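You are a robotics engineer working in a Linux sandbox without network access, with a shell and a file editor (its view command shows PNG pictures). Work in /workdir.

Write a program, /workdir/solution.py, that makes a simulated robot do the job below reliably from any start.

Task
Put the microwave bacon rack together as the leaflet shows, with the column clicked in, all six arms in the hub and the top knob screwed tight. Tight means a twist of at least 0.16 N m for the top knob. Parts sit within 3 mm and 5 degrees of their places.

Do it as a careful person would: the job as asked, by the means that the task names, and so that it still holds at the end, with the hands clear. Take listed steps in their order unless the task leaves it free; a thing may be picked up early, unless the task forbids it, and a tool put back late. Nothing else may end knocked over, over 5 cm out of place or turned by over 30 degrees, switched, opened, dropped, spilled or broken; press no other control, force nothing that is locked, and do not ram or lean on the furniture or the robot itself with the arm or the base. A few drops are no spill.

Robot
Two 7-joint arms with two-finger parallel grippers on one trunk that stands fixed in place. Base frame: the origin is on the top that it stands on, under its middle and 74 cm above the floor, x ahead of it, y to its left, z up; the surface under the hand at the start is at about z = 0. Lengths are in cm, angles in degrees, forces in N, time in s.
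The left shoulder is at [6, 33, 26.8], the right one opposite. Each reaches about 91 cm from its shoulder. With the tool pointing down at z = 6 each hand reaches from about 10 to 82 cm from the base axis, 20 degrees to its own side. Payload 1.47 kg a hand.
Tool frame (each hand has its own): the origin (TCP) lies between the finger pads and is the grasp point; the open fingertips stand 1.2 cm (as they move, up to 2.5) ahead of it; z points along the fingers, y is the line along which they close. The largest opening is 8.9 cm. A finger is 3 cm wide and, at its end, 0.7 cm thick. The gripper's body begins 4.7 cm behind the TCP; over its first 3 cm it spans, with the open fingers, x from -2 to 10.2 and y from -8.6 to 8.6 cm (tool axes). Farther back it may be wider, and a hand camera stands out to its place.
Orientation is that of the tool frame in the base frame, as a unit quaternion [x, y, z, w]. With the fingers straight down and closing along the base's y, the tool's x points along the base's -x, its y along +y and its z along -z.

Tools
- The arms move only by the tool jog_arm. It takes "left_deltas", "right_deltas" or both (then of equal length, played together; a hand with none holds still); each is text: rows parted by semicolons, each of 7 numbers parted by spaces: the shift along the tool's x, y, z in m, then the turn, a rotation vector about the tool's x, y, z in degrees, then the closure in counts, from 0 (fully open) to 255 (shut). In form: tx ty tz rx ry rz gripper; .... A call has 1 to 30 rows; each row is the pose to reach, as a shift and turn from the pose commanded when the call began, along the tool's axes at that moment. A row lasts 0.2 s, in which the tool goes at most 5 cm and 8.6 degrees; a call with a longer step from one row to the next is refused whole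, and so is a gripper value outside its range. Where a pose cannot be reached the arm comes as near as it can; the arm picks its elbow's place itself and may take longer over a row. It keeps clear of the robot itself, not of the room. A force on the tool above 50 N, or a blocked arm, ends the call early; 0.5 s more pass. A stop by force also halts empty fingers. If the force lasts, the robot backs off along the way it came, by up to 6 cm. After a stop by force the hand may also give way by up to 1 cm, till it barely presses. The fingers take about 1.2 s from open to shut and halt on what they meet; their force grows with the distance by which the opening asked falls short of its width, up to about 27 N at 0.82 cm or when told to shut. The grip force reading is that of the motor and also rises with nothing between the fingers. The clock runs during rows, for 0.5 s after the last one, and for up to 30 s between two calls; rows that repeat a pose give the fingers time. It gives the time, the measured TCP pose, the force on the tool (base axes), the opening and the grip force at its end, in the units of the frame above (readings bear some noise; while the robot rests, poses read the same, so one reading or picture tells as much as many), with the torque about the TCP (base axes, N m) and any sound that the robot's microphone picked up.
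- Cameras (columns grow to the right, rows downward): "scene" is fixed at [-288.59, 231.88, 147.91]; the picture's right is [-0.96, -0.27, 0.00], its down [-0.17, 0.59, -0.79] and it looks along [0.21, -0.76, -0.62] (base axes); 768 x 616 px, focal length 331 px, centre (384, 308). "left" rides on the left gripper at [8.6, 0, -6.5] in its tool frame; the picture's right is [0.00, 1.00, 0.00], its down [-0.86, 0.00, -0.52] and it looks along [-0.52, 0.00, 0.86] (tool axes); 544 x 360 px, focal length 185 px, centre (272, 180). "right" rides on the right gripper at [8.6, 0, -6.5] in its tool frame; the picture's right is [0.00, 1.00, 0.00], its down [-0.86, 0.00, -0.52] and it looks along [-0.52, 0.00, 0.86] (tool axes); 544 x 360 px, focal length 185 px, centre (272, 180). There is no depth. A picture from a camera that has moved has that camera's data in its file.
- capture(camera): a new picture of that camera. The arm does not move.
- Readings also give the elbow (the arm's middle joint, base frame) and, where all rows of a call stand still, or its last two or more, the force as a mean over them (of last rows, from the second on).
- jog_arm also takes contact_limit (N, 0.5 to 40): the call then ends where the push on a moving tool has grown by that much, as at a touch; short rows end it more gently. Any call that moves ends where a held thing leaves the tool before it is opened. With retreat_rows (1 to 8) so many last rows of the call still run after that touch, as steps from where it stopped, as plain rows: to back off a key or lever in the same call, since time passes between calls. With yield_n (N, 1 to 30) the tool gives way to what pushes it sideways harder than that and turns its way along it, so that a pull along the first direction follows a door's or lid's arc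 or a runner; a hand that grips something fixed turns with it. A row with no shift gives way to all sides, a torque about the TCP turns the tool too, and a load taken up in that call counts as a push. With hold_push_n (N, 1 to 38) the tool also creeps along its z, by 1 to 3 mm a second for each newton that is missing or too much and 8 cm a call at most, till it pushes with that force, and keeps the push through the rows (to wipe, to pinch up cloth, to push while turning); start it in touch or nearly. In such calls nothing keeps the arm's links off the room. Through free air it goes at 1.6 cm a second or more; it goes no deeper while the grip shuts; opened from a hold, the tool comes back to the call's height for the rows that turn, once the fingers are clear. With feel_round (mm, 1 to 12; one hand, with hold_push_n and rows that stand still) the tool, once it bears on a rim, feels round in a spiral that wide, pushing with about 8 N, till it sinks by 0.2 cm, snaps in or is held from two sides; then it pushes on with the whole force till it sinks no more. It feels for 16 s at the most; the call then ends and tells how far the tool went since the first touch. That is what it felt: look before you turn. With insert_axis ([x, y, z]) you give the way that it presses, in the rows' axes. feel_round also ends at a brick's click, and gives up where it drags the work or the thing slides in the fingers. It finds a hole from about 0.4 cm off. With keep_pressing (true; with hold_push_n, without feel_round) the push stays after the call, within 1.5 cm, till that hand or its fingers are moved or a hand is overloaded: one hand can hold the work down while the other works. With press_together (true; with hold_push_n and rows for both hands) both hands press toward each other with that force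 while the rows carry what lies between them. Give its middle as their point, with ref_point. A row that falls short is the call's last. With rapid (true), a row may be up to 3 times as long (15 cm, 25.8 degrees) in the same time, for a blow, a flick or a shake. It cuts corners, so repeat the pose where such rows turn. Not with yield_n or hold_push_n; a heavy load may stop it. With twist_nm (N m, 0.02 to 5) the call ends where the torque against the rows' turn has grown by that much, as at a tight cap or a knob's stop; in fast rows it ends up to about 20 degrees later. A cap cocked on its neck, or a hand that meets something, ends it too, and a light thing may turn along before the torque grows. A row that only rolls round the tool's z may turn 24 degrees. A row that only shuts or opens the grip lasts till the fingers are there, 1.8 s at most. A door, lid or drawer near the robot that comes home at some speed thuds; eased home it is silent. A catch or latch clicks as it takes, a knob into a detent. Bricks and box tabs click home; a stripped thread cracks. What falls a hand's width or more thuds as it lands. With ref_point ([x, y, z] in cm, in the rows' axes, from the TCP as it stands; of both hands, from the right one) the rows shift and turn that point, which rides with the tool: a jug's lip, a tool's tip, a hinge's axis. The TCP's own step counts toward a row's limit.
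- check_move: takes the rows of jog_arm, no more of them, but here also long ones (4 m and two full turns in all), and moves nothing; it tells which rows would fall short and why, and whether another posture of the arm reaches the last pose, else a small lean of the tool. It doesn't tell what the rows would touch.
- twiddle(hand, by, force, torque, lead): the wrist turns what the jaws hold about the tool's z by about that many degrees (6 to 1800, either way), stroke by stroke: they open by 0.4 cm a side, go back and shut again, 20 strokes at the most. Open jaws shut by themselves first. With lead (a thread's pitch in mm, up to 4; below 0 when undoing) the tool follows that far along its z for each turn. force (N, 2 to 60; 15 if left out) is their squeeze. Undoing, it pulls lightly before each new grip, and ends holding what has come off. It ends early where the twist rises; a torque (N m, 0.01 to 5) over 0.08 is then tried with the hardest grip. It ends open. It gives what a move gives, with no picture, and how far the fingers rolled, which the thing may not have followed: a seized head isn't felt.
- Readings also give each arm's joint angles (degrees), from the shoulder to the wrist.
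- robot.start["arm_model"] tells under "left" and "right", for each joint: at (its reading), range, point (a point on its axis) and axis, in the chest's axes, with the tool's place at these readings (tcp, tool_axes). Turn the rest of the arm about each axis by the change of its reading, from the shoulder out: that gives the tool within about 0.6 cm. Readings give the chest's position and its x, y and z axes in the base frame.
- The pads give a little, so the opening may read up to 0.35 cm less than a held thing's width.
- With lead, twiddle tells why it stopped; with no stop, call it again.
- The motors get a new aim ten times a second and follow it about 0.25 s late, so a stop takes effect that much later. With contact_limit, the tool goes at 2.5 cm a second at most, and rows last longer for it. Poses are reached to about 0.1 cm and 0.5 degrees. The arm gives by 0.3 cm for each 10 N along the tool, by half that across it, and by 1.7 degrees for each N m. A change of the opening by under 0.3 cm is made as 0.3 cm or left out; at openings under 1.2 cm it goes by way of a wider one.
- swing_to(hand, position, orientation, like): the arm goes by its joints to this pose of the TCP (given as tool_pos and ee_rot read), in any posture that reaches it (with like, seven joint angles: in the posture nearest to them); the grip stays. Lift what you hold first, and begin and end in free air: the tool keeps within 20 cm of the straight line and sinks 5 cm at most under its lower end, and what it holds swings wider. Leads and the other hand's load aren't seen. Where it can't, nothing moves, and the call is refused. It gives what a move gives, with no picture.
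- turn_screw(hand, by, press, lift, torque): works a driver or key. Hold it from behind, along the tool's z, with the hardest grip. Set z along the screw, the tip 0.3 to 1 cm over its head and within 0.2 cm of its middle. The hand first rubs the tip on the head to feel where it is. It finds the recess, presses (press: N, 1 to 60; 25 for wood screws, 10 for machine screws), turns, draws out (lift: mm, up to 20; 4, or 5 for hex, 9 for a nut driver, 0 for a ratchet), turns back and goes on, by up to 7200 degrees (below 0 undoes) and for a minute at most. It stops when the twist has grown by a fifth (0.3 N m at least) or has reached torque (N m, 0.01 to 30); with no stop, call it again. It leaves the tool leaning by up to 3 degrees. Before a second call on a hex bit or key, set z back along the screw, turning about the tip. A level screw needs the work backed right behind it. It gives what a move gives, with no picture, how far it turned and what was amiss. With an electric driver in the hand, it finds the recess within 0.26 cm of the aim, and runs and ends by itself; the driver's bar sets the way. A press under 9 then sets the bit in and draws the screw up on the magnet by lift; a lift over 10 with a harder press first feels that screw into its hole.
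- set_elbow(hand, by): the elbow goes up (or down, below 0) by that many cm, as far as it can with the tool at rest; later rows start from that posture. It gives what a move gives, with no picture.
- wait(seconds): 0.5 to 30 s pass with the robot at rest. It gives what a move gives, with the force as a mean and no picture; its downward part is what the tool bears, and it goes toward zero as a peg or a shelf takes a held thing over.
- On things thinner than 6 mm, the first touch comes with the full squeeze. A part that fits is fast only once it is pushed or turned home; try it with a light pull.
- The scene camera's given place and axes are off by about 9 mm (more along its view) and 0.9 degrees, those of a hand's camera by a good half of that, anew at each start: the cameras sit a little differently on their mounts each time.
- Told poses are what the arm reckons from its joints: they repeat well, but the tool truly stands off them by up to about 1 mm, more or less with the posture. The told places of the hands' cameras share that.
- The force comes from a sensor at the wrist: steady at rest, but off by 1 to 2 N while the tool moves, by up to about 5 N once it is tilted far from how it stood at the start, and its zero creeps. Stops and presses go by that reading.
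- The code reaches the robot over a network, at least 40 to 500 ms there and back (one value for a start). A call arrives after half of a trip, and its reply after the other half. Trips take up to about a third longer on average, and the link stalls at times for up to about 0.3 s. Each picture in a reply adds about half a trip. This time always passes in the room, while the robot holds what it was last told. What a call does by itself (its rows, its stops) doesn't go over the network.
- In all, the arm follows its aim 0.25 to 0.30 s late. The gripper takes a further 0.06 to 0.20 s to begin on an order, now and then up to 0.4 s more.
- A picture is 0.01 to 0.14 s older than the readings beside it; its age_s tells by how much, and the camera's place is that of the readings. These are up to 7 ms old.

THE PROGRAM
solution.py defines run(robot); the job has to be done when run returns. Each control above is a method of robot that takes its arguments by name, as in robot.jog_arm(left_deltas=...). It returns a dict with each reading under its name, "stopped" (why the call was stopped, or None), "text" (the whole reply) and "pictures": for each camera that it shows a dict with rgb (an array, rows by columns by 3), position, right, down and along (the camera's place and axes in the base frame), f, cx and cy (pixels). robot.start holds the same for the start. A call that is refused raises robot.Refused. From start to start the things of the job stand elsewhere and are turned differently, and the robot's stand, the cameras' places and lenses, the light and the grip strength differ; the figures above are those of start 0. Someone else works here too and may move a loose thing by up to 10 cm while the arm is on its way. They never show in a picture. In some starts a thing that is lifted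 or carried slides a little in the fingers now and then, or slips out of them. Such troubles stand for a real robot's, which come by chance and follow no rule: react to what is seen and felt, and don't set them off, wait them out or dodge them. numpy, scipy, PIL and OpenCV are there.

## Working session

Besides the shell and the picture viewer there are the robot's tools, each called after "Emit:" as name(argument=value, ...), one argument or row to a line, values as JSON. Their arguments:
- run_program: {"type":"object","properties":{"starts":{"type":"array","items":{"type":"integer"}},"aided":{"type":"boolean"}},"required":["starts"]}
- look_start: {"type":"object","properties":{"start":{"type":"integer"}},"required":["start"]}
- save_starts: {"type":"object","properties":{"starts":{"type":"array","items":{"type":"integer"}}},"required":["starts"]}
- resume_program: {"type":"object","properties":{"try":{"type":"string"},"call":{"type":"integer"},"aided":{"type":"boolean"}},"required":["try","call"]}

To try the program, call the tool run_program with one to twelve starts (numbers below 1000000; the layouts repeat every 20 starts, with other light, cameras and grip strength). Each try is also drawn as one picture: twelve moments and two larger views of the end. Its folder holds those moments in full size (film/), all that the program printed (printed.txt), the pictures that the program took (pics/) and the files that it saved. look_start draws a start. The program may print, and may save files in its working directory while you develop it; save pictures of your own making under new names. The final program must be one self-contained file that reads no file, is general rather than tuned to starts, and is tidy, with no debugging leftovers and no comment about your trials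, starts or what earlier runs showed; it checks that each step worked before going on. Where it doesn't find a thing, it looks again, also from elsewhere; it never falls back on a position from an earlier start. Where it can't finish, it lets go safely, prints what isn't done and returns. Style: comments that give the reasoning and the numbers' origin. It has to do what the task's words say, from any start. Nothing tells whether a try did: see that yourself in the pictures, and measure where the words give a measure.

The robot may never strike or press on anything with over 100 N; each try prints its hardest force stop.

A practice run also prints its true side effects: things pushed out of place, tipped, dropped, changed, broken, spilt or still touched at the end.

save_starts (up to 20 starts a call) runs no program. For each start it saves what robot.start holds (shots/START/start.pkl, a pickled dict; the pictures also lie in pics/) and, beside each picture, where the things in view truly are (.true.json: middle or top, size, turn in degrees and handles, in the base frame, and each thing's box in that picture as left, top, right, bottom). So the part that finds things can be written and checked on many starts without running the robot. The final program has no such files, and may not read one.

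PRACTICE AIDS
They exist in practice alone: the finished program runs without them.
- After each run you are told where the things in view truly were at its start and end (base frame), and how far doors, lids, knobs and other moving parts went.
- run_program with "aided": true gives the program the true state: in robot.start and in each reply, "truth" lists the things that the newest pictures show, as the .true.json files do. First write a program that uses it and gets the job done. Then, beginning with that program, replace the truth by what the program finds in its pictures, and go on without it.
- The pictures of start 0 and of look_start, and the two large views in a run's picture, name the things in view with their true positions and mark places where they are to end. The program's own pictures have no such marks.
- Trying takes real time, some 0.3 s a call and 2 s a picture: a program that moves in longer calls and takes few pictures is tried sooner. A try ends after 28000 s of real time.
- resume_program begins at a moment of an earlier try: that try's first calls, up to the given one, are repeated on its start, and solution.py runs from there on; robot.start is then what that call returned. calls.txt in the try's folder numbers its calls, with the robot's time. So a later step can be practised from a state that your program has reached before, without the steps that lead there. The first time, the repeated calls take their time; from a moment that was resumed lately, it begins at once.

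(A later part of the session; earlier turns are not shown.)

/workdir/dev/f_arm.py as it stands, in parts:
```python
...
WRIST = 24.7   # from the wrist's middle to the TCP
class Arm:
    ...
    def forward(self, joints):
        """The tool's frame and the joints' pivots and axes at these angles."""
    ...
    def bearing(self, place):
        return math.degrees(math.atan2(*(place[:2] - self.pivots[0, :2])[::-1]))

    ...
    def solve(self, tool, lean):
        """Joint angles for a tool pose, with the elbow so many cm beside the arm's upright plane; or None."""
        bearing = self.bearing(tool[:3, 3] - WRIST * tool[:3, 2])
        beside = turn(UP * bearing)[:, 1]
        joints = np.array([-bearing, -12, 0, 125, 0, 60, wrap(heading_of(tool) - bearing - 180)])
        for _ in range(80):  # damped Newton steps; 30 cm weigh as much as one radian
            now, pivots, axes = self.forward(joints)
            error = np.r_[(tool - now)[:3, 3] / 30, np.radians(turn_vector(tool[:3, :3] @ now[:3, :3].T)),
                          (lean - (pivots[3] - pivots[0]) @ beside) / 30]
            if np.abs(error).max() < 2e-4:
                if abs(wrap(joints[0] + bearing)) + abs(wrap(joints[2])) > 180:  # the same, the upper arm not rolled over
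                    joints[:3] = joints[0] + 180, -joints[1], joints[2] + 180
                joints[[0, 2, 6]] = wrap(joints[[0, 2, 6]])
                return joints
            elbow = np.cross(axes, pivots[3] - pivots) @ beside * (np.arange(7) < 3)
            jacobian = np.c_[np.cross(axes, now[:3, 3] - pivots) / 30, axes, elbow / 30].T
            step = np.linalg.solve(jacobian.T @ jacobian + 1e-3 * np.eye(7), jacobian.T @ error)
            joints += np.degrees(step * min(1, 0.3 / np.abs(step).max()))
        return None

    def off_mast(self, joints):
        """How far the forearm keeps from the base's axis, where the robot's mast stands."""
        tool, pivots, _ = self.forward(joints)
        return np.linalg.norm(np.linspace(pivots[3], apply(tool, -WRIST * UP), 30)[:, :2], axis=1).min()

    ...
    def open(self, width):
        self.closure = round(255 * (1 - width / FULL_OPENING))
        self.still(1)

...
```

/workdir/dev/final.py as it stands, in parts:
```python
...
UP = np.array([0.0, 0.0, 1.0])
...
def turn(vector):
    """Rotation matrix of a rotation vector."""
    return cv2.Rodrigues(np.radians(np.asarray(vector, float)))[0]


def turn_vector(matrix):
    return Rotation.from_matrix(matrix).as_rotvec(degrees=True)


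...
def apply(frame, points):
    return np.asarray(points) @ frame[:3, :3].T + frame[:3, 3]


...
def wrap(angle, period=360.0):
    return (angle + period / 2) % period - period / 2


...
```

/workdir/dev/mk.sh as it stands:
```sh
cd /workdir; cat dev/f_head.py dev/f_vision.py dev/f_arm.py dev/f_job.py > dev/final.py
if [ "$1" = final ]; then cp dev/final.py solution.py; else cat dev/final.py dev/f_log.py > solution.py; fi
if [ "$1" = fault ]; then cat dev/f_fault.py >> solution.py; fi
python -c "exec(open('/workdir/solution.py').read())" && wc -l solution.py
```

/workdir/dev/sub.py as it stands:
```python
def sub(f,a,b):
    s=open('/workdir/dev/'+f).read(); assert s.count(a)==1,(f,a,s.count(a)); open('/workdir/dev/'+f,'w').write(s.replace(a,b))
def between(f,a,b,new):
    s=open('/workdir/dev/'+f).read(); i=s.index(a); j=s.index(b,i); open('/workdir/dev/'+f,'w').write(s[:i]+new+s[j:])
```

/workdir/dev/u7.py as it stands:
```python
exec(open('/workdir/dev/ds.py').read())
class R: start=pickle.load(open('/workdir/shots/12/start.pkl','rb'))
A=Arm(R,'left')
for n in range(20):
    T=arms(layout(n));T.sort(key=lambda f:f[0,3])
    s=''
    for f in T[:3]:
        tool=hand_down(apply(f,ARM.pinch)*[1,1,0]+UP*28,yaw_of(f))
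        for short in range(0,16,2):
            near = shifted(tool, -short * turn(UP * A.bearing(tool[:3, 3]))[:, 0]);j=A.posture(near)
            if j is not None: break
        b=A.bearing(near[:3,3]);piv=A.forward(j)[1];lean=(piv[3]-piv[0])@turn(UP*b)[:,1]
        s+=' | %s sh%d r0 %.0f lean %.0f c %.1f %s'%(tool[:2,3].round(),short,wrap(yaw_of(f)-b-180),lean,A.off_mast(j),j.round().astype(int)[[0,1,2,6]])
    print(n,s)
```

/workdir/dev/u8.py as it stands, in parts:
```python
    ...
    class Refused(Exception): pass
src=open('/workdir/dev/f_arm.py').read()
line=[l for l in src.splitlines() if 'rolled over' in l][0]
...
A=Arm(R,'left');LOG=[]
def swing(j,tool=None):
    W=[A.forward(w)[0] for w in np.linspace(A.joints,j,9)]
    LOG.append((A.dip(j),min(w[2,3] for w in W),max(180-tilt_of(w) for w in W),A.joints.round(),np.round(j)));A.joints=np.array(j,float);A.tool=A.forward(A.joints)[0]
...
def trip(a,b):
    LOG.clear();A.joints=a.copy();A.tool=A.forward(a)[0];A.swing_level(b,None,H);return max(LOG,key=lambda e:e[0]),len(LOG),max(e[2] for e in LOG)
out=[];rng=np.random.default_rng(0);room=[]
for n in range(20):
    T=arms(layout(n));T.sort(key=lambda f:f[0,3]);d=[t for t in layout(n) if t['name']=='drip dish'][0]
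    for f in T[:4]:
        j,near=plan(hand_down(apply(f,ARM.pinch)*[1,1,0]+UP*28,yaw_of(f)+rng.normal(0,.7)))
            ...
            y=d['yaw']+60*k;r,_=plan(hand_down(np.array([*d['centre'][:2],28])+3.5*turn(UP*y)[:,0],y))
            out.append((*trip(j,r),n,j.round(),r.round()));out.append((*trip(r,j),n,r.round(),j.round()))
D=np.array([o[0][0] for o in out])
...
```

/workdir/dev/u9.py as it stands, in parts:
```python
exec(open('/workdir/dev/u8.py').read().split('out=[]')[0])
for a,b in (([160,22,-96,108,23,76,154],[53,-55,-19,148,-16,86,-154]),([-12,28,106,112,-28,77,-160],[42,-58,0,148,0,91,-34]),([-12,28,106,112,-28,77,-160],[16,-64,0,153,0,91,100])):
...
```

```bash
cd /workdir; python - <<'E'
exec(open('dev/sub.py').read())
sub('f_arm.py','''                if abs(wrap(joints[0] + bearing)) + abs(wrap(joints[2])) > 180:  # the same, the upper arm not rolled over
''','''                # The shoulder makes each pose in two ways. The one less rolled over is taken; in doubt, the one
                # with the upper arm leaning back, as it is over the rack, since a swing between the two dips.
                if abs(wrap(joints[0] + bearing)) + abs(wrap(joints[2])) > 180 - 15 * np.sign(joints[1]):
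''')
between('f_arm.py','    def off_mast','    def swing(','''    def room(self, joints):
        """How many degrees the tightest joint has to spare, beyond what going down from this posture may use up.

        The robot stops a forearm that comes within 3.5 cm of the base's axis; each cm more counts as 2 degrees.
        """
        tool, pivots, _ = self.forward(joints)
        forearm = np.linspace(pivots[3], apply(tool, -WRIST * UP), 30)
        spare = np.minimum(joints - self.limits[:, 0], self.limits[:, 1] - joints) - [20, 0, 0, 0, 0, 0, 8]
        return min(spare.min(), 2 * (np.linalg.norm(forearm[:, :2], axis=1).min() - 3.5))

    def posture(self, tool):
        """The most upright posture that leaves every joint, above all the wrist's roll, some room; or None."""
        best, most = None, 0
        for lean in (0, 4, -4, 8, -8, 12, -12, 16, -16):
            joints = self.solve(tool, lean)
            room = 0 if joints is None else self.room(joints)
            if room > 8:
                return joints
            if room > most:
                best, most = joints, room
        return best

''')
E
sh dev/mk.sh; sed -n '/def room/,/def dip/p' dev/f_arm.py | tail -12; sed -i 's/c %.1f %s/room %.1f %s/; s/A.off_mast(j)/A.room(j)/' dev/u7.py; python dev/u7.py | cut -c1-200; python - <<'E'
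s=open('/workdir/dev/u8.py').read()
s=s.replace("out.append((*trip(j,r),n,j.round(),r.round()));","out.append((*trip(drift(j),r),n,j.round(),r.round()));").replace("out=[];rng","""def drift(j):
    tool,piv,ax=A.forward(j);b=A.bearing(tool[:3,3]);side=turn(UP*b)[:,1];lean=(piv[3]-piv[0])@side;j=j.copy()
    want=lean+np.sign(lean)*rng.uniform(-1.5,3.5)*(abs(lean)>1)
    for _ in range(30):
        now,pivots,axes=A.forward(j)
        e=np.r_[(tool-now)[:3,3]/30,np.radians(turn_vector(tool[:3,:3]@now[:3,:3].T)),(want-(pivots[3]-pivots[0])@side)/30]
        J=np.c_[np.cross(axes,now[:3,3]-pivots)/30,axes,np.cross(axes,pivots[3]-pivots)@side*(np.arange(7)<3)/30].T
        j+=np.degrees(0.5*np.linalg.solve(J.T@J+1e-2*np.eye(7),J.T@e))
    return j
out=[];rng""").replace("for f in T[:4]:","for f in T[:3]*3:")
open('/workdir/dev/u8.py','w').write(s)
E
python dev/u8.py cur 3 | sed 's/array//g; s/np.int64//g; s/np.float64//g; s/\.,/,/g; s/  */ /g'
```

```text
1467 solution.py
                return joints
            if room > most:
                best, most = joints, room
        return best

    def swing(self, joints, tool=None):
        tool = self.forward(np.array(joints, float))[0] if tool is None else tool
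        self.note(self.robot.swing_to(hand=self.side, position=tool[:3, 3].tolist(),
                                      orientation=Rotation.from_matrix(tool[:3, :3]).as_quat().tolist(),
                                      like=[float(angle) for angle in joints]))

    def dip(self, joints):
0  | [ 24. -18.] sh0 r0 161 lean -4 room 13.0 [106  16 -42 154] | [ 28. -18.] sh0 r0 157 lean -0 room 9.6 [ 66  15   0 157] | [ 32. -18.] sh0 r0 154 lean 0 room 13.3 [ 63  19   0 154]
1  | [ 17. -20.] sh0 r0 178 lean 16 room 14.7 [  19   48   91 -152] | [ 21. -20.] sh0 r0 173 lean -8 room 8.3 [124  24 -62 159] | [ 25. -19.] sh0 r0 169 lean -8 room 12.5 [118  25 -61 154]
2  | [ 23. -16.] sh0 r0 157 lean -0 room 10.2 [ 71   8   0 157] | [ 27. -16.] sh0 r0 153 lean -0 room 14.2 [ 67  11   0 153] | [ 31. -17.] sh0 r0 149 lean -0 room 17.8 [ 63  16   0 149]
3  | [ 18. -19.] sh0 r0 175 lean 16 room 11.8 [  15   46   91 -155] | [ 22. -19.] sh0 r0 171 lean -8 room 11.0 [124  24 -64 156] | [ 26. -18.] sh0 r0 167 lean -8 room 15.2 [118  25 -62 152]
4  | [ 23. -17.] sh0 r0 166 lean -8 room 15.2 [129  22 -69 152] | [ 27. -17.] sh0 r0 162 lean -4 room 12.2 [103  16 -42 155] | [ 31. -16.] sh0 r0 158 lean -0 room 8.8 [ 63  15   0 158]
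5  | [ 14. -14.] sh0 r0 176 lean -12 room 5.7 [-15 -27  82 155] | [ 17. -13.] sh0 r0 171 lean -8 room 10.0 [-18 -17  86 157] | [ 21. -13.] sh0 r0 166 lean -8 room 14.7 [-28 -18  90 152]
6  | [ 21. -18.] sh0 r0 172 lean -8 room 9.5 [132  21 -69 157] | [ 25. -17.] sh0 r0 168 lean -8 room 13.9 [125  22 -67 153] | [ 29. -16.] sh0 r0 164 lean -4 room 10.8 [100  16 -40 156]
7  | [ 21. -12.] sh0 r0 149 lean 0 room 18.4 [ 72   0   0 149] | [ 25. -13.] sh0 r0 145 lean 0 room 22.3 [ 68   4   0 145] | [ 29. -14.] sh0 r0 141 lean -0 room 25.9 [ 64   9   0 141]
8  | [ 19. -22.] sh0 r0 174 lean 16 room 12.0 [  22   53   92 -155] | [ 23. -21.] sh0 r0 170 lean -8 room 12.1 [117  28 -58 155] | [ 27. -21.] sh0 r0 167 lean -8 room 15.2 [111  29 -57 152]
9  | [ 18. -18.] sh0 r0 163 lean -4 room 11.7 [118  14 -47 155] | [ 22. -19.] sh0 r0 158 lean -0 room 8.6 [ 72  12   0 158] | [ 26. -19.] sh0 r0 155 lean -0 room 12.4 [ 69  16   0 155]
10  | [ 17. -17.] sh0 r0 162 lean -4 room 12.3 [131  11 -58 155] | [ 21. -17.] sh0 r0 158 lean -0 room 9.3 [ 74   9   0 158] | [ 25. -18.] sh0 r0 154 lean -0 room 13.3 [ 70  13   0 154]
11  | [ 17. -22.] sh0 r0 167 lean -8 room 8.1 [125  27 -59 152] | [ 21. -22.] sh0 r0 163 lean -4 room 11.8 [101  21 -33 155] | [ 25. -22.] sh0 r0 159 lean 0 room 8.1 [ 71  21   0 159]
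12  | [ 18. -22.] sh0 r0 178 lean 16 room 16.1 [  23   52   92 -151] | [ 22. -21.] sh0 r0 174 lean 16 room 12.1 [  19   53   92 -155] | [ 25. -20.] sh0 r0 170 lean -8 room 12.0 [113  28 -58 155]
13  | [ 22. -19.] sh0 r0 162 lean -4 room 12.4 [107  16 -40 155] | [ 26. -19.] sh0 r0 158 lean 0 room 9.0 [ 69  16   0 158] | [ 30. -19.] sh0 r0 154 lean 0 room 12.7 [ 65  19   0 154]
14  | [ 24. -21.] sh0 r0 163 lean -4 room 11.1 [ 98  21 -33 156] | [ 28. -21.] sh0 r0 160 lean -4 room 14.9 [ 92  24 -31 152] | [ 32. -21.] sh0 r0 156 lean 0 room 11.0 [ 64  25   0 156]
15  | [ 23. -29.] sh0 r0 175 lean -8 room 7.9 [104  58 -78 154] | [ 27. -29.] sh0 r0 171 lean -4 room 5.8 [ 88  45 -37 161] | [ 31. -28.] sh0 r0 168 lean -4 room 10.7 [ 86  50 -46 156]
16  | [ 22. -15.] sh0 r0 167 lean -8 room 12.3 [143  19 -81 152] | [ 26. -14.] sh0 r0 162 lean -4 room 12.0 [119  11 -57 155] | [ 30. -14.] sh0 r0 158 lean -0 room 8.9 [ 63   9   0 158]
17  | [ 17. -26.] sh0 r0 175 lean 12 room 6.9 [  36   49   78 -160] | [ 21. -26.] sh0 r0 172 lean -8 room 9.2 [110  37 -55 155] | [ 25. -25.] sh0 r0 168 lean -8 room 12.4 [105  40 -56 151]
18  | [ 23. -15.] sh0 r0 152 lean -0 room 15.0 [ 71   7   0 152] | [ 27. -16.] sh0 r0 148 lean -0 room 18.9 [ 67  11   0 148] | [ 31. -17.] sh0 r0 145 lean -0 room 22.3 [ 64  15   0 145]
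19  | [ 17. -18.] sh0 r0 167 lean -8 room 9.8 [139  21 -71 153] | [ 21. -18.] sh0 r0 163 lean -4 room 11.1 [114  14 -45 156] | [ 25. -18.] sh0 r0 159 lean -4 room 15.2 [104  16 -40 152]
cur 3 2160 dips >1,2,3,4: [(68), (13), (12), (8)] swings 1.72 max tilt 31 least room [((13.283475846750889), 15, ([ 88, 45, -37, 49, 25, 92, 162.])), ((13.492490426306745), 15, ([ 88, 45, -37, 49, 25, 92, 162.])), ((13.866483397061302), 15, ([ 88, 45, -37, 49, 25, 92, 161.]))]
 1 7.8 (([-68, 7, 141, 115, -5, 71, -98.]), ([ 4, -25, 52, 122, 20, 74, -84.])) of [ 19. 48. 91. 89. -48. 91. -153.] [ 20. -39. -0. 142. -0. 77. -61.]
 1 5.8 (([ -39, 14, 112, 113, -13, 72, -115.]), ([ -8, -28, 59, 121, 25, 76, -102.])) of [ 16. 49. 91. 88. -49. 92. -155.] [ 20. -39. -0. 142. -0. 77. -61.]
 1 5.7 (([ -38, 13, 113, 113, -12, 72, -129.]), ([ -7, -28, 60, 120, 25, 76, -123.])) of [ 19. 48. 91. 89. -48. 91. -153.] [ 20. -31. 0. 137. -0. 74. -121.]
```

```bash
cd /workdir; ls dev; cat dev/mk.sh; wc -l dev/f_*.py; cat dev/f_arm.py
```

```text
ba.py
base.py
cal.pkl
cnt.py
ds.py
dv.py
e1.py
e10.py
e11.py
e12.py
e2.py
e3.py
e4.py
e5.py
e6.py
e7.py
e8.py
e9.py
f_arm.py
f_drop.py
f_drop2.py
f_fault.py
f_head.py
f_job.py
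f_log.py
f_vision.py
final.py
fits.py
geo.py
kin.py
lay.py
lay2.py
layouts.pkl
m.py
m0.png
m1.png
m2.png
m3.png
mk.sh
mont.py
o.png
o2.png
o_arm.png
o_column.png
o_grate.png
o_hub.png
o_knob.png
o_shield.png
odd.py
ov.py
p_log.py
p_motion.py
p_parts.py
p_vision.py
q1.py
q10.py
q11.py
q12.py
q13.py
q14.py
q15.py
q16.py
q2.py
q3.py
q4.py
q5.py
q6.py
q7.py
q8.py
q9.py
r1.py
r10.py
r11.py
r12.py
r13.py
r14.py
r15.py
r2.py
r3.py
r4.py
r5.py
r6.py
r7.py
r8.py
r9.py
s1.py
s10.py
s11.py
s12.py
s13.py
s14.py
s15.py
s16.py
s17.py
s18.py
s19.py
s2.py
s20.py
s21.py
s22.py
s23.py
s24.py
s25.py
s26.py
s27.py
s28.py
s29.py
s3.py
s30.py
s31.py
s32.py
s33.py
s4.py
s5.py
s6.py
s7.py
s8.py
s9.py
st1.py
sub.py
t1.py
top.py
u1.py
u2.py
u3.py
u4.py
u5.py
u6.py
u7.py
u8.py
u9.py
vis.py
cd /workdir; cat dev/f_head.py dev/f_vision.py dev/f_arm.py dev/f_job.py > dev/final.py
if [ "$1" = final ]; then cp dev/final.py solution.py; else cat dev/final.py dev/f_log.py > solution.py; fi
if [ "$1" = fault ]; then cat dev/f_fault.py >> solution.py; fi
python -c "exec(open('/workdir/solution.py').read())" && wc -l solution.py
  176 dev/f_arm.py
   36 dev/f_drop.py
   23 dev/f_drop2.py
   34 dev/f_fault.py
  301 dev/f_head.py
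  588 dev/f_job.py
   82 dev/f_log.py
  320 dev/f_vision.py
 1560 total
# ---------------------------------------------------------------- moving

FULL_OPENING = 8.88
WRIST = 24.7   # from the wrist's middle to the TCP


class Arm:
    """One arm of the robot, with its latest readings."""

    def __init__(self, robot, side):
        self.robot, self.side = robot, side
        start = robot.start
        model = start["arm_model"][side]
        chest = pose(start["chest position"], np.array(start["chest axes"]).T)
        self.home = np.array(model["at"], float)
        self.limits = np.array(model["range"], float)
        self.pivots = apply(chest, model["point"])
        self.axes = np.array(model["axis"]) @ chest[:3, :3].T
        self.axes /= np.linalg.norm(self.axes, axis=1)[:, None]
        self.home_tool = chest @ pose(model["tcp"], np.array(model["tool_axes"]).T)
        self.closure, self.clicked = 0, False
        self.note(start)

    def note(self, reply):
        def reading(name):
            return np.array(reply[f"{self.side}_{name}"], float)
        self.tool = pose(reading("tool_pos"), Rotation.from_quat(reading("ee_rot")).as_matrix())
        self.joints, self.force, self.torque = reading("joint angles"), reading("contact_force"), reading("ft_torque")
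        self.width, self.stopped = float(reading("width")), reply.get("stopped")
        self.clicked |= any(line.startswith("heard") and ("snap" in line or "click" in line)
                            for line in reply.get("text", "").splitlines())

    def forward(self, joints):
        """The tool's frame and the joints' pivots and axes at these angles."""
        frame, pivots, axes = np.eye(4), [], []
        for pivot, axis, angle in zip(self.pivots, self.axes, joints - self.home):
            pivots.append(apply(frame, pivot))
            axes.append(frame[:3, :3] @ axis)
            frame = frame @ nudge([0, 0, 0, *axis * angle], pivot)
        return frame @ self.home_tool, np.array(pivots), np.array(axes)

    def bearing(self, place):
        return math.degrees(math.atan2(*(place[:2] - self.pivots[0, :2])[::-1]))

    def reach(self, place):
        return np.linalg.norm(place[:2] - self.pivots[0, :2])

    def easy_heading(self, place):
        """With the camera on the far side, the wrist's roll is in the middle of its range."""
        return self.bearing(place) + 180

    def solve(self, tool, lean):
        """Joint angles for a tool pose, with the elbow so many cm beside the arm's upright plane; or None."""
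        bearing = self.bearing(tool[:3, 3] - WRIST * tool[:3, 2])
        beside = turn(UP * bearing)[:, 1]
        joints = np.array([-bearing, -12, 0, 125, 0, 60, wrap(heading_of(tool) - bearing - 180)])
        for _ in range(80):  # damped Newton steps; 30 cm weigh as much as one radian
            now, pivots, axes = self.forward(joints)
            error = np.r_[(tool - now)[:3, 3] / 30, np.radians(turn_vector(tool[:3, :3] @ now[:3, :3].T)),
                          (lean - (pivots[3] - pivots[0]) @ beside) / 30]
            if np.abs(error).max() < 2e-4:
                # The shoulder makes each pose in two ways. The one less rolled over is taken; in doubt, the one
                # with the upper arm leaning back, as it is over the rack, since a swing between the two dips.
                if abs(wrap(joints[0] + bearing)) + abs(wrap(joints[2])) > 180 - 15 * np.sign(joints[1]):
                    joints[:3] = joints[0] + 180, -joints[1], joints[2] + 180
                joints[[0, 2, 6]] = wrap(joints[[0, 2, 6]])
                return joints
            elbow = np.cross(axes, pivots[3] - pivots) @ beside * (np.arange(7) < 3)
            jacobian = np.c_[np.cross(axes, now[:3, 3] - pivots) / 30, axes, elbow / 30].T
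            step = np.linalg.solve(jacobian.T @ jacobian + 1e-3 * np.eye(7), jacobian.T @ error)
            joints += np.degrees(step * min(1, 0.3 / np.abs(step).max()))
        return None

    def room(self, joints):
        """How many degrees the tightest joint has to spare, beyond what going down from this posture may use up.

        The robot stops a forearm that comes within 3.5 cm of the base's axis; each cm more counts as 2 degrees.
        """
        tool, pivots, _ = self.forward(joints)
        forearm = np.linspace(pivots[3], apply(tool, -WRIST * UP), 30)
        spare = np.minimum(joints - self.limits[:, 0], self.limits[:, 1] - joints) - [20, 0, 0, 0, 0, 0, 8]
        return min(spare.min(), 2 * (np.linalg.norm(forearm[:, :2], axis=1).min() - 3.5))

    def posture(self, tool):
        """The most upright posture that leaves every joint, above all the wrist's roll, some room; or None."""
        best, most = None, 0
        for lean in (0, 4, -4, 8, -8, 12, -12, 16, -16):
            joints = self.solve(tool, lean)
            room = 0 if joints is None else self.room(joints)
            if room > 8:
                return joints
            if room > most:
                best, most = joints, room
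        return best

    def swing(self, joints, tool=None):
        tool = self.forward(np.array(joints, float))[0] if tool is None else tool
        self.note(self.robot.swing_to(hand=self.side, position=tool[:3, 3].tolist(),
                                      orientation=Rotation.from_matrix(tool[:3, :3]).as_quat().tolist(),
                                      like=[float(angle) for angle in joints]))

    def dip(self, joints):
        """How far the tool would sink under its lower end in a swing to these angles."""
        heights = [self.forward(way)[0][2, 3] for way in np.linspace(self.joints, joints, 9)]
        return min(heights[0], heights[-1]) - min(heights)

    def swing_level(self, joints, tool=None, halvings=3):
        """Where the elbow's lean changes, a swing may dip by 5 cm or be refused; then it is made in two halves."""
        if not halvings:
            return self.swing(joints, tool)
        if self.dip(joints) < 1:
            with suppress(self.robot.Refused):
                return self.swing(joints, tool)
        half, middle = (self.joints + joints) / 2, (self.tool + self.forward(joints)[0])[:3, 3] / 2
        for _ in range(10):  # the nearest posture with the tool upright in the middle of the straight line
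            now, pivots, axes = self.forward(half)
            error = np.r_[(middle - now[:3, 3]) / 30, np.cross(now[:3, 2], -UP)[:2]]
            jacobian = np.c_[np.cross(axes, now[:3, 3] - pivots) / 30, axes[:, :2]].T
            half += np.degrees(0.5 * np.linalg.pinv(jacobian) @ error)
        self.swing_level(half, None, halvings - 1)
        self.swing_level(joints, tool, halvings - 1)

    def send(self, steps, **options):
        """One jog; each step is a shift (cm) and a turn in the tool's axes."""
        rows = "; ".join(" ".join(f"{value:.5f}" for value in (*shift / 100, *spin)) + f" {self.closure}"
                         for shift, spin in steps)
        self.note(self.robot.jog_arm(**{self.side + "_deltas": rows}, **options))

    def move(self, goal, step=4.5, rest=1, **options):
        """Straight to the goal, in rows within the limits of 5 cm and 8.6 degrees, with rows of rest at the end."""
        for _ in range(5):
            change = inverse(self.tool) @ goal
            shift, angles = change[:3, 3], turn_vector(change[:3, :3])
            count = max(1, math.ceil(np.linalg.norm(shift) / step), math.ceil(np.linalg.norm(angles) / 8))
            parts = [min(1, k / count) for k in range(1, count + rest + 1)]
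            self.send([(shift * part, angles * part) for part in parts[:30]], **options)
            if count <= 30 or self.stopped:
                return

    def miss(self, goal):
        return np.linalg.norm((goal - self.tool)[:3, 3])

    def settle(self, goal):
        """One move ends within about 1 mm of its goal; a few more bring that to 0.3 mm."""
        for _ in range(4):
            self.move(goal)
            if self.stopped or self.miss(goal) < 0.03:
                return

    def roll(self, angle, step=23.0, **options):
        count = math.ceil(abs(angle) / step)
        self.send([(np.zeros(3), UP * angle * k / count) for k in range(1, count + 1)], **options)

    def still(self, rows, **options):
        self.send([(np.zeros(3), np.zeros(3))] * rows, **options)

    def press(self, newtons, rows, **options):
        """Pushes straight down, however the tool leans."""
        self.still(rows, hold_push_n=newtons, insert_axis=(-self.tool[2, :3]).tolist(), **options)

    def unload(self, zero):
        """Takes a push off again (the arm gives 0.3 mm a newton), or the hand would jump as it opens."""
        for _ in range(3):
            push = self.force[2] - zero
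            if push < 2.5:
                return
            self.send([(self.tool[2, :3] * 0.03 * push, np.zeros(3))] * 2)

    def open(self, width):
        self.closure = round(255 * (1 - width / FULL_OPENING))
        self.still(1)

    def shut(self):
        self.open(0)
```

```bash
cd /workdir; cat dev/u8.py; echo ------; cat dev/u9.py; echo -----; cat dev/u7.py
```

```text
exec(open('/workdir/dev/ds.py').read())
import inspect,textwrap
class R:
    start=pickle.load(open('/workdir/shots/12/start.pkl','rb'))
    class Refused(Exception): pass
src=open('/workdir/dev/f_arm.py').read()
line=[l for l in src.splitlines() if 'rolled over' in l][0]
VAR={'old':'abs(wrap(joints[2])) > 90','sum':'abs(wrap(joints[0] + bearing)) + abs(wrap(joints[2])) > 180'}
for b in (15,25,35): VAR['bias%d'%b]='abs(wrap(joints[0] + bearing)) + abs(wrap(joints[2])) > 180 - %d * np.sign(joints[1])'%b
v=sys.argv[1];H=int(sys.argv[2])
exec(src.replace(line,'                if '+VAR[v]+':') if v in VAR else src)
A=Arm(R,'left');LOG=[]
def swing(j,tool=None):
    W=[A.forward(w)[0] for w in np.linspace(A.joints,j,9)]
    LOG.append((A.dip(j),min(w[2,3] for w in W),max(180-tilt_of(w) for w in W),A.joints.round(),np.round(j)));A.joints=np.array(j,float);A.tool=A.forward(A.joints)[0]
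A.swing=swing
def plan(tool):
    for short in range(0,16,2):
        near = shifted(tool, -short * turn(UP * A.bearing(tool[:3, 3]))[:, 0]);j=A.posture(near)
        if j is not None: return j,near
def trip(a,b):
    LOG.clear();A.joints=a.copy();A.tool=A.forward(a)[0];A.swing_level(b,None,H);return max(LOG,key=lambda e:e[0]),len(LOG),max(e[2] for e in LOG)
def drift(j):
    tool,piv,ax=A.forward(j);b=A.bearing(tool[:3,3]);side=turn(UP*b)[:,1];lean=(piv[3]-piv[0])@side;j=j.copy()
    want=lean+np.sign(lean)*rng.uniform(-1.5,3.5)*(abs(lean)>1)
    for _ in range(30):
        now,pivots,axes=A.forward(j)
        e=np.r_[(tool-now)[:3,3]/30,np.radians(turn_vector(tool[:3,:3]@now[:3,:3].T)),(want-(pivots[3]-pivots[0])@side)/30]
        J=np.c_[np.cross(axes,now[:3,3]-pivots)/30,axes,np.cross(axes,pivots[3]-pivots)@side*(np.arange(7)<3)/30].T
        j+=np.degrees(0.5*np.linalg.solve(J.T@J+1e-2*np.eye(7),J.T@e))
    return j
out=[];rng=np.random.default_rng(0);room=[]
for n in range(20):
    T=arms(layout(n));T.sort(key=lambda f:f[0,3]);d=[t for t in layout(n) if t['name']=='drip dish'][0]
    for f in T[:3]*3:
        j,near=plan(hand_down(apply(f,ARM.pinch)*[1,1,0]+UP*28,yaw_of(f)+rng.normal(0,.7)))
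        room.append((np.minimum(j-A.limits[:,0],A.limits[:,1]-j).min(),n,j.round()))
        for k in range(6):
            y=d['yaw']+60*k;r,_=plan(hand_down(np.array([*d['centre'][:2],28])+3.5*turn(UP*y)[:,0],y))
            out.append((*trip(drift(j),r),n,j.round(),r.round()));out.append((*trip(r,j),n,r.round(),j.round()))
D=np.array([o[0][0] for o in out])
print(v,H,len(D),'dips >1,2,3,4:',[(D>x).sum() for x in (1,2,3,4)],'swings %.2f'%np.mean([o[1] for o in out]),'max tilt %.0f'%max(o[2] for o in out),'least room',sorted(room,key=lambda r:r[0])[:3])
for o in sorted(out,key=lambda o:-o[0][0])[:3]: print('   ',o[3],'%.1f'%o[0][0],o[0][3:],'of',o[4],o[5])
------
exec(open('/workdir/dev/u8.py').read().split('out=[]')[0])
for a,b in (([160,22,-96,108,23,76,154],[53,-55,-19,148,-16,86,-154]),([-12,28,106,112,-28,77,-160],[42,-58,0,148,0,91,-34]),([-12,28,106,112,-28,77,-160],[16,-64,0,153,0,91,100])):
  for H in (3,4,5,6):
    trip(np.array(a,float),np.array(b,float));print(H,len(LOG),['%.1f'%e[0] for e in LOG],'%.0f'%max(e[2] for e in LOG))
  for e in LOG: print('    ',e[4])
-----
exec(open('/workdir/dev/ds.py').read())
class R: start=pickle.load(open('/workdir/shots/12/start.pkl','rb'))
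A=Arm(R,'left')
for n in range(20):
    T=arms(layout(n));T.sort(key=lambda f:f[0,3])
    s=''
    for f in T[:3]:
        tool=hand_down(apply(f,ARM.pinch)*[1,1,0]+UP*28,yaw_of(f))
        for short in range(0,16,2):
            near = shifted(tool, -short * turn(UP * A.bearing(tool[:3, 3]))[:, 0]);j=A.posture(near)
            if j is not None: break
        b=A.bearing(near[:3,3]);piv=A.forward(j)[1];lean=(piv[3]-piv[0])@turn(UP*b)[:,1]
        s+=' | %s sh%d r0 %.0f lean %.0f room %.1f %s'%(tool[:2,3].round(),short,wrap(yaw_of(f)-b-180),lean,A.room(j),j.round().astype(int)[[0,1,2,6]])
    print(n,s)
```

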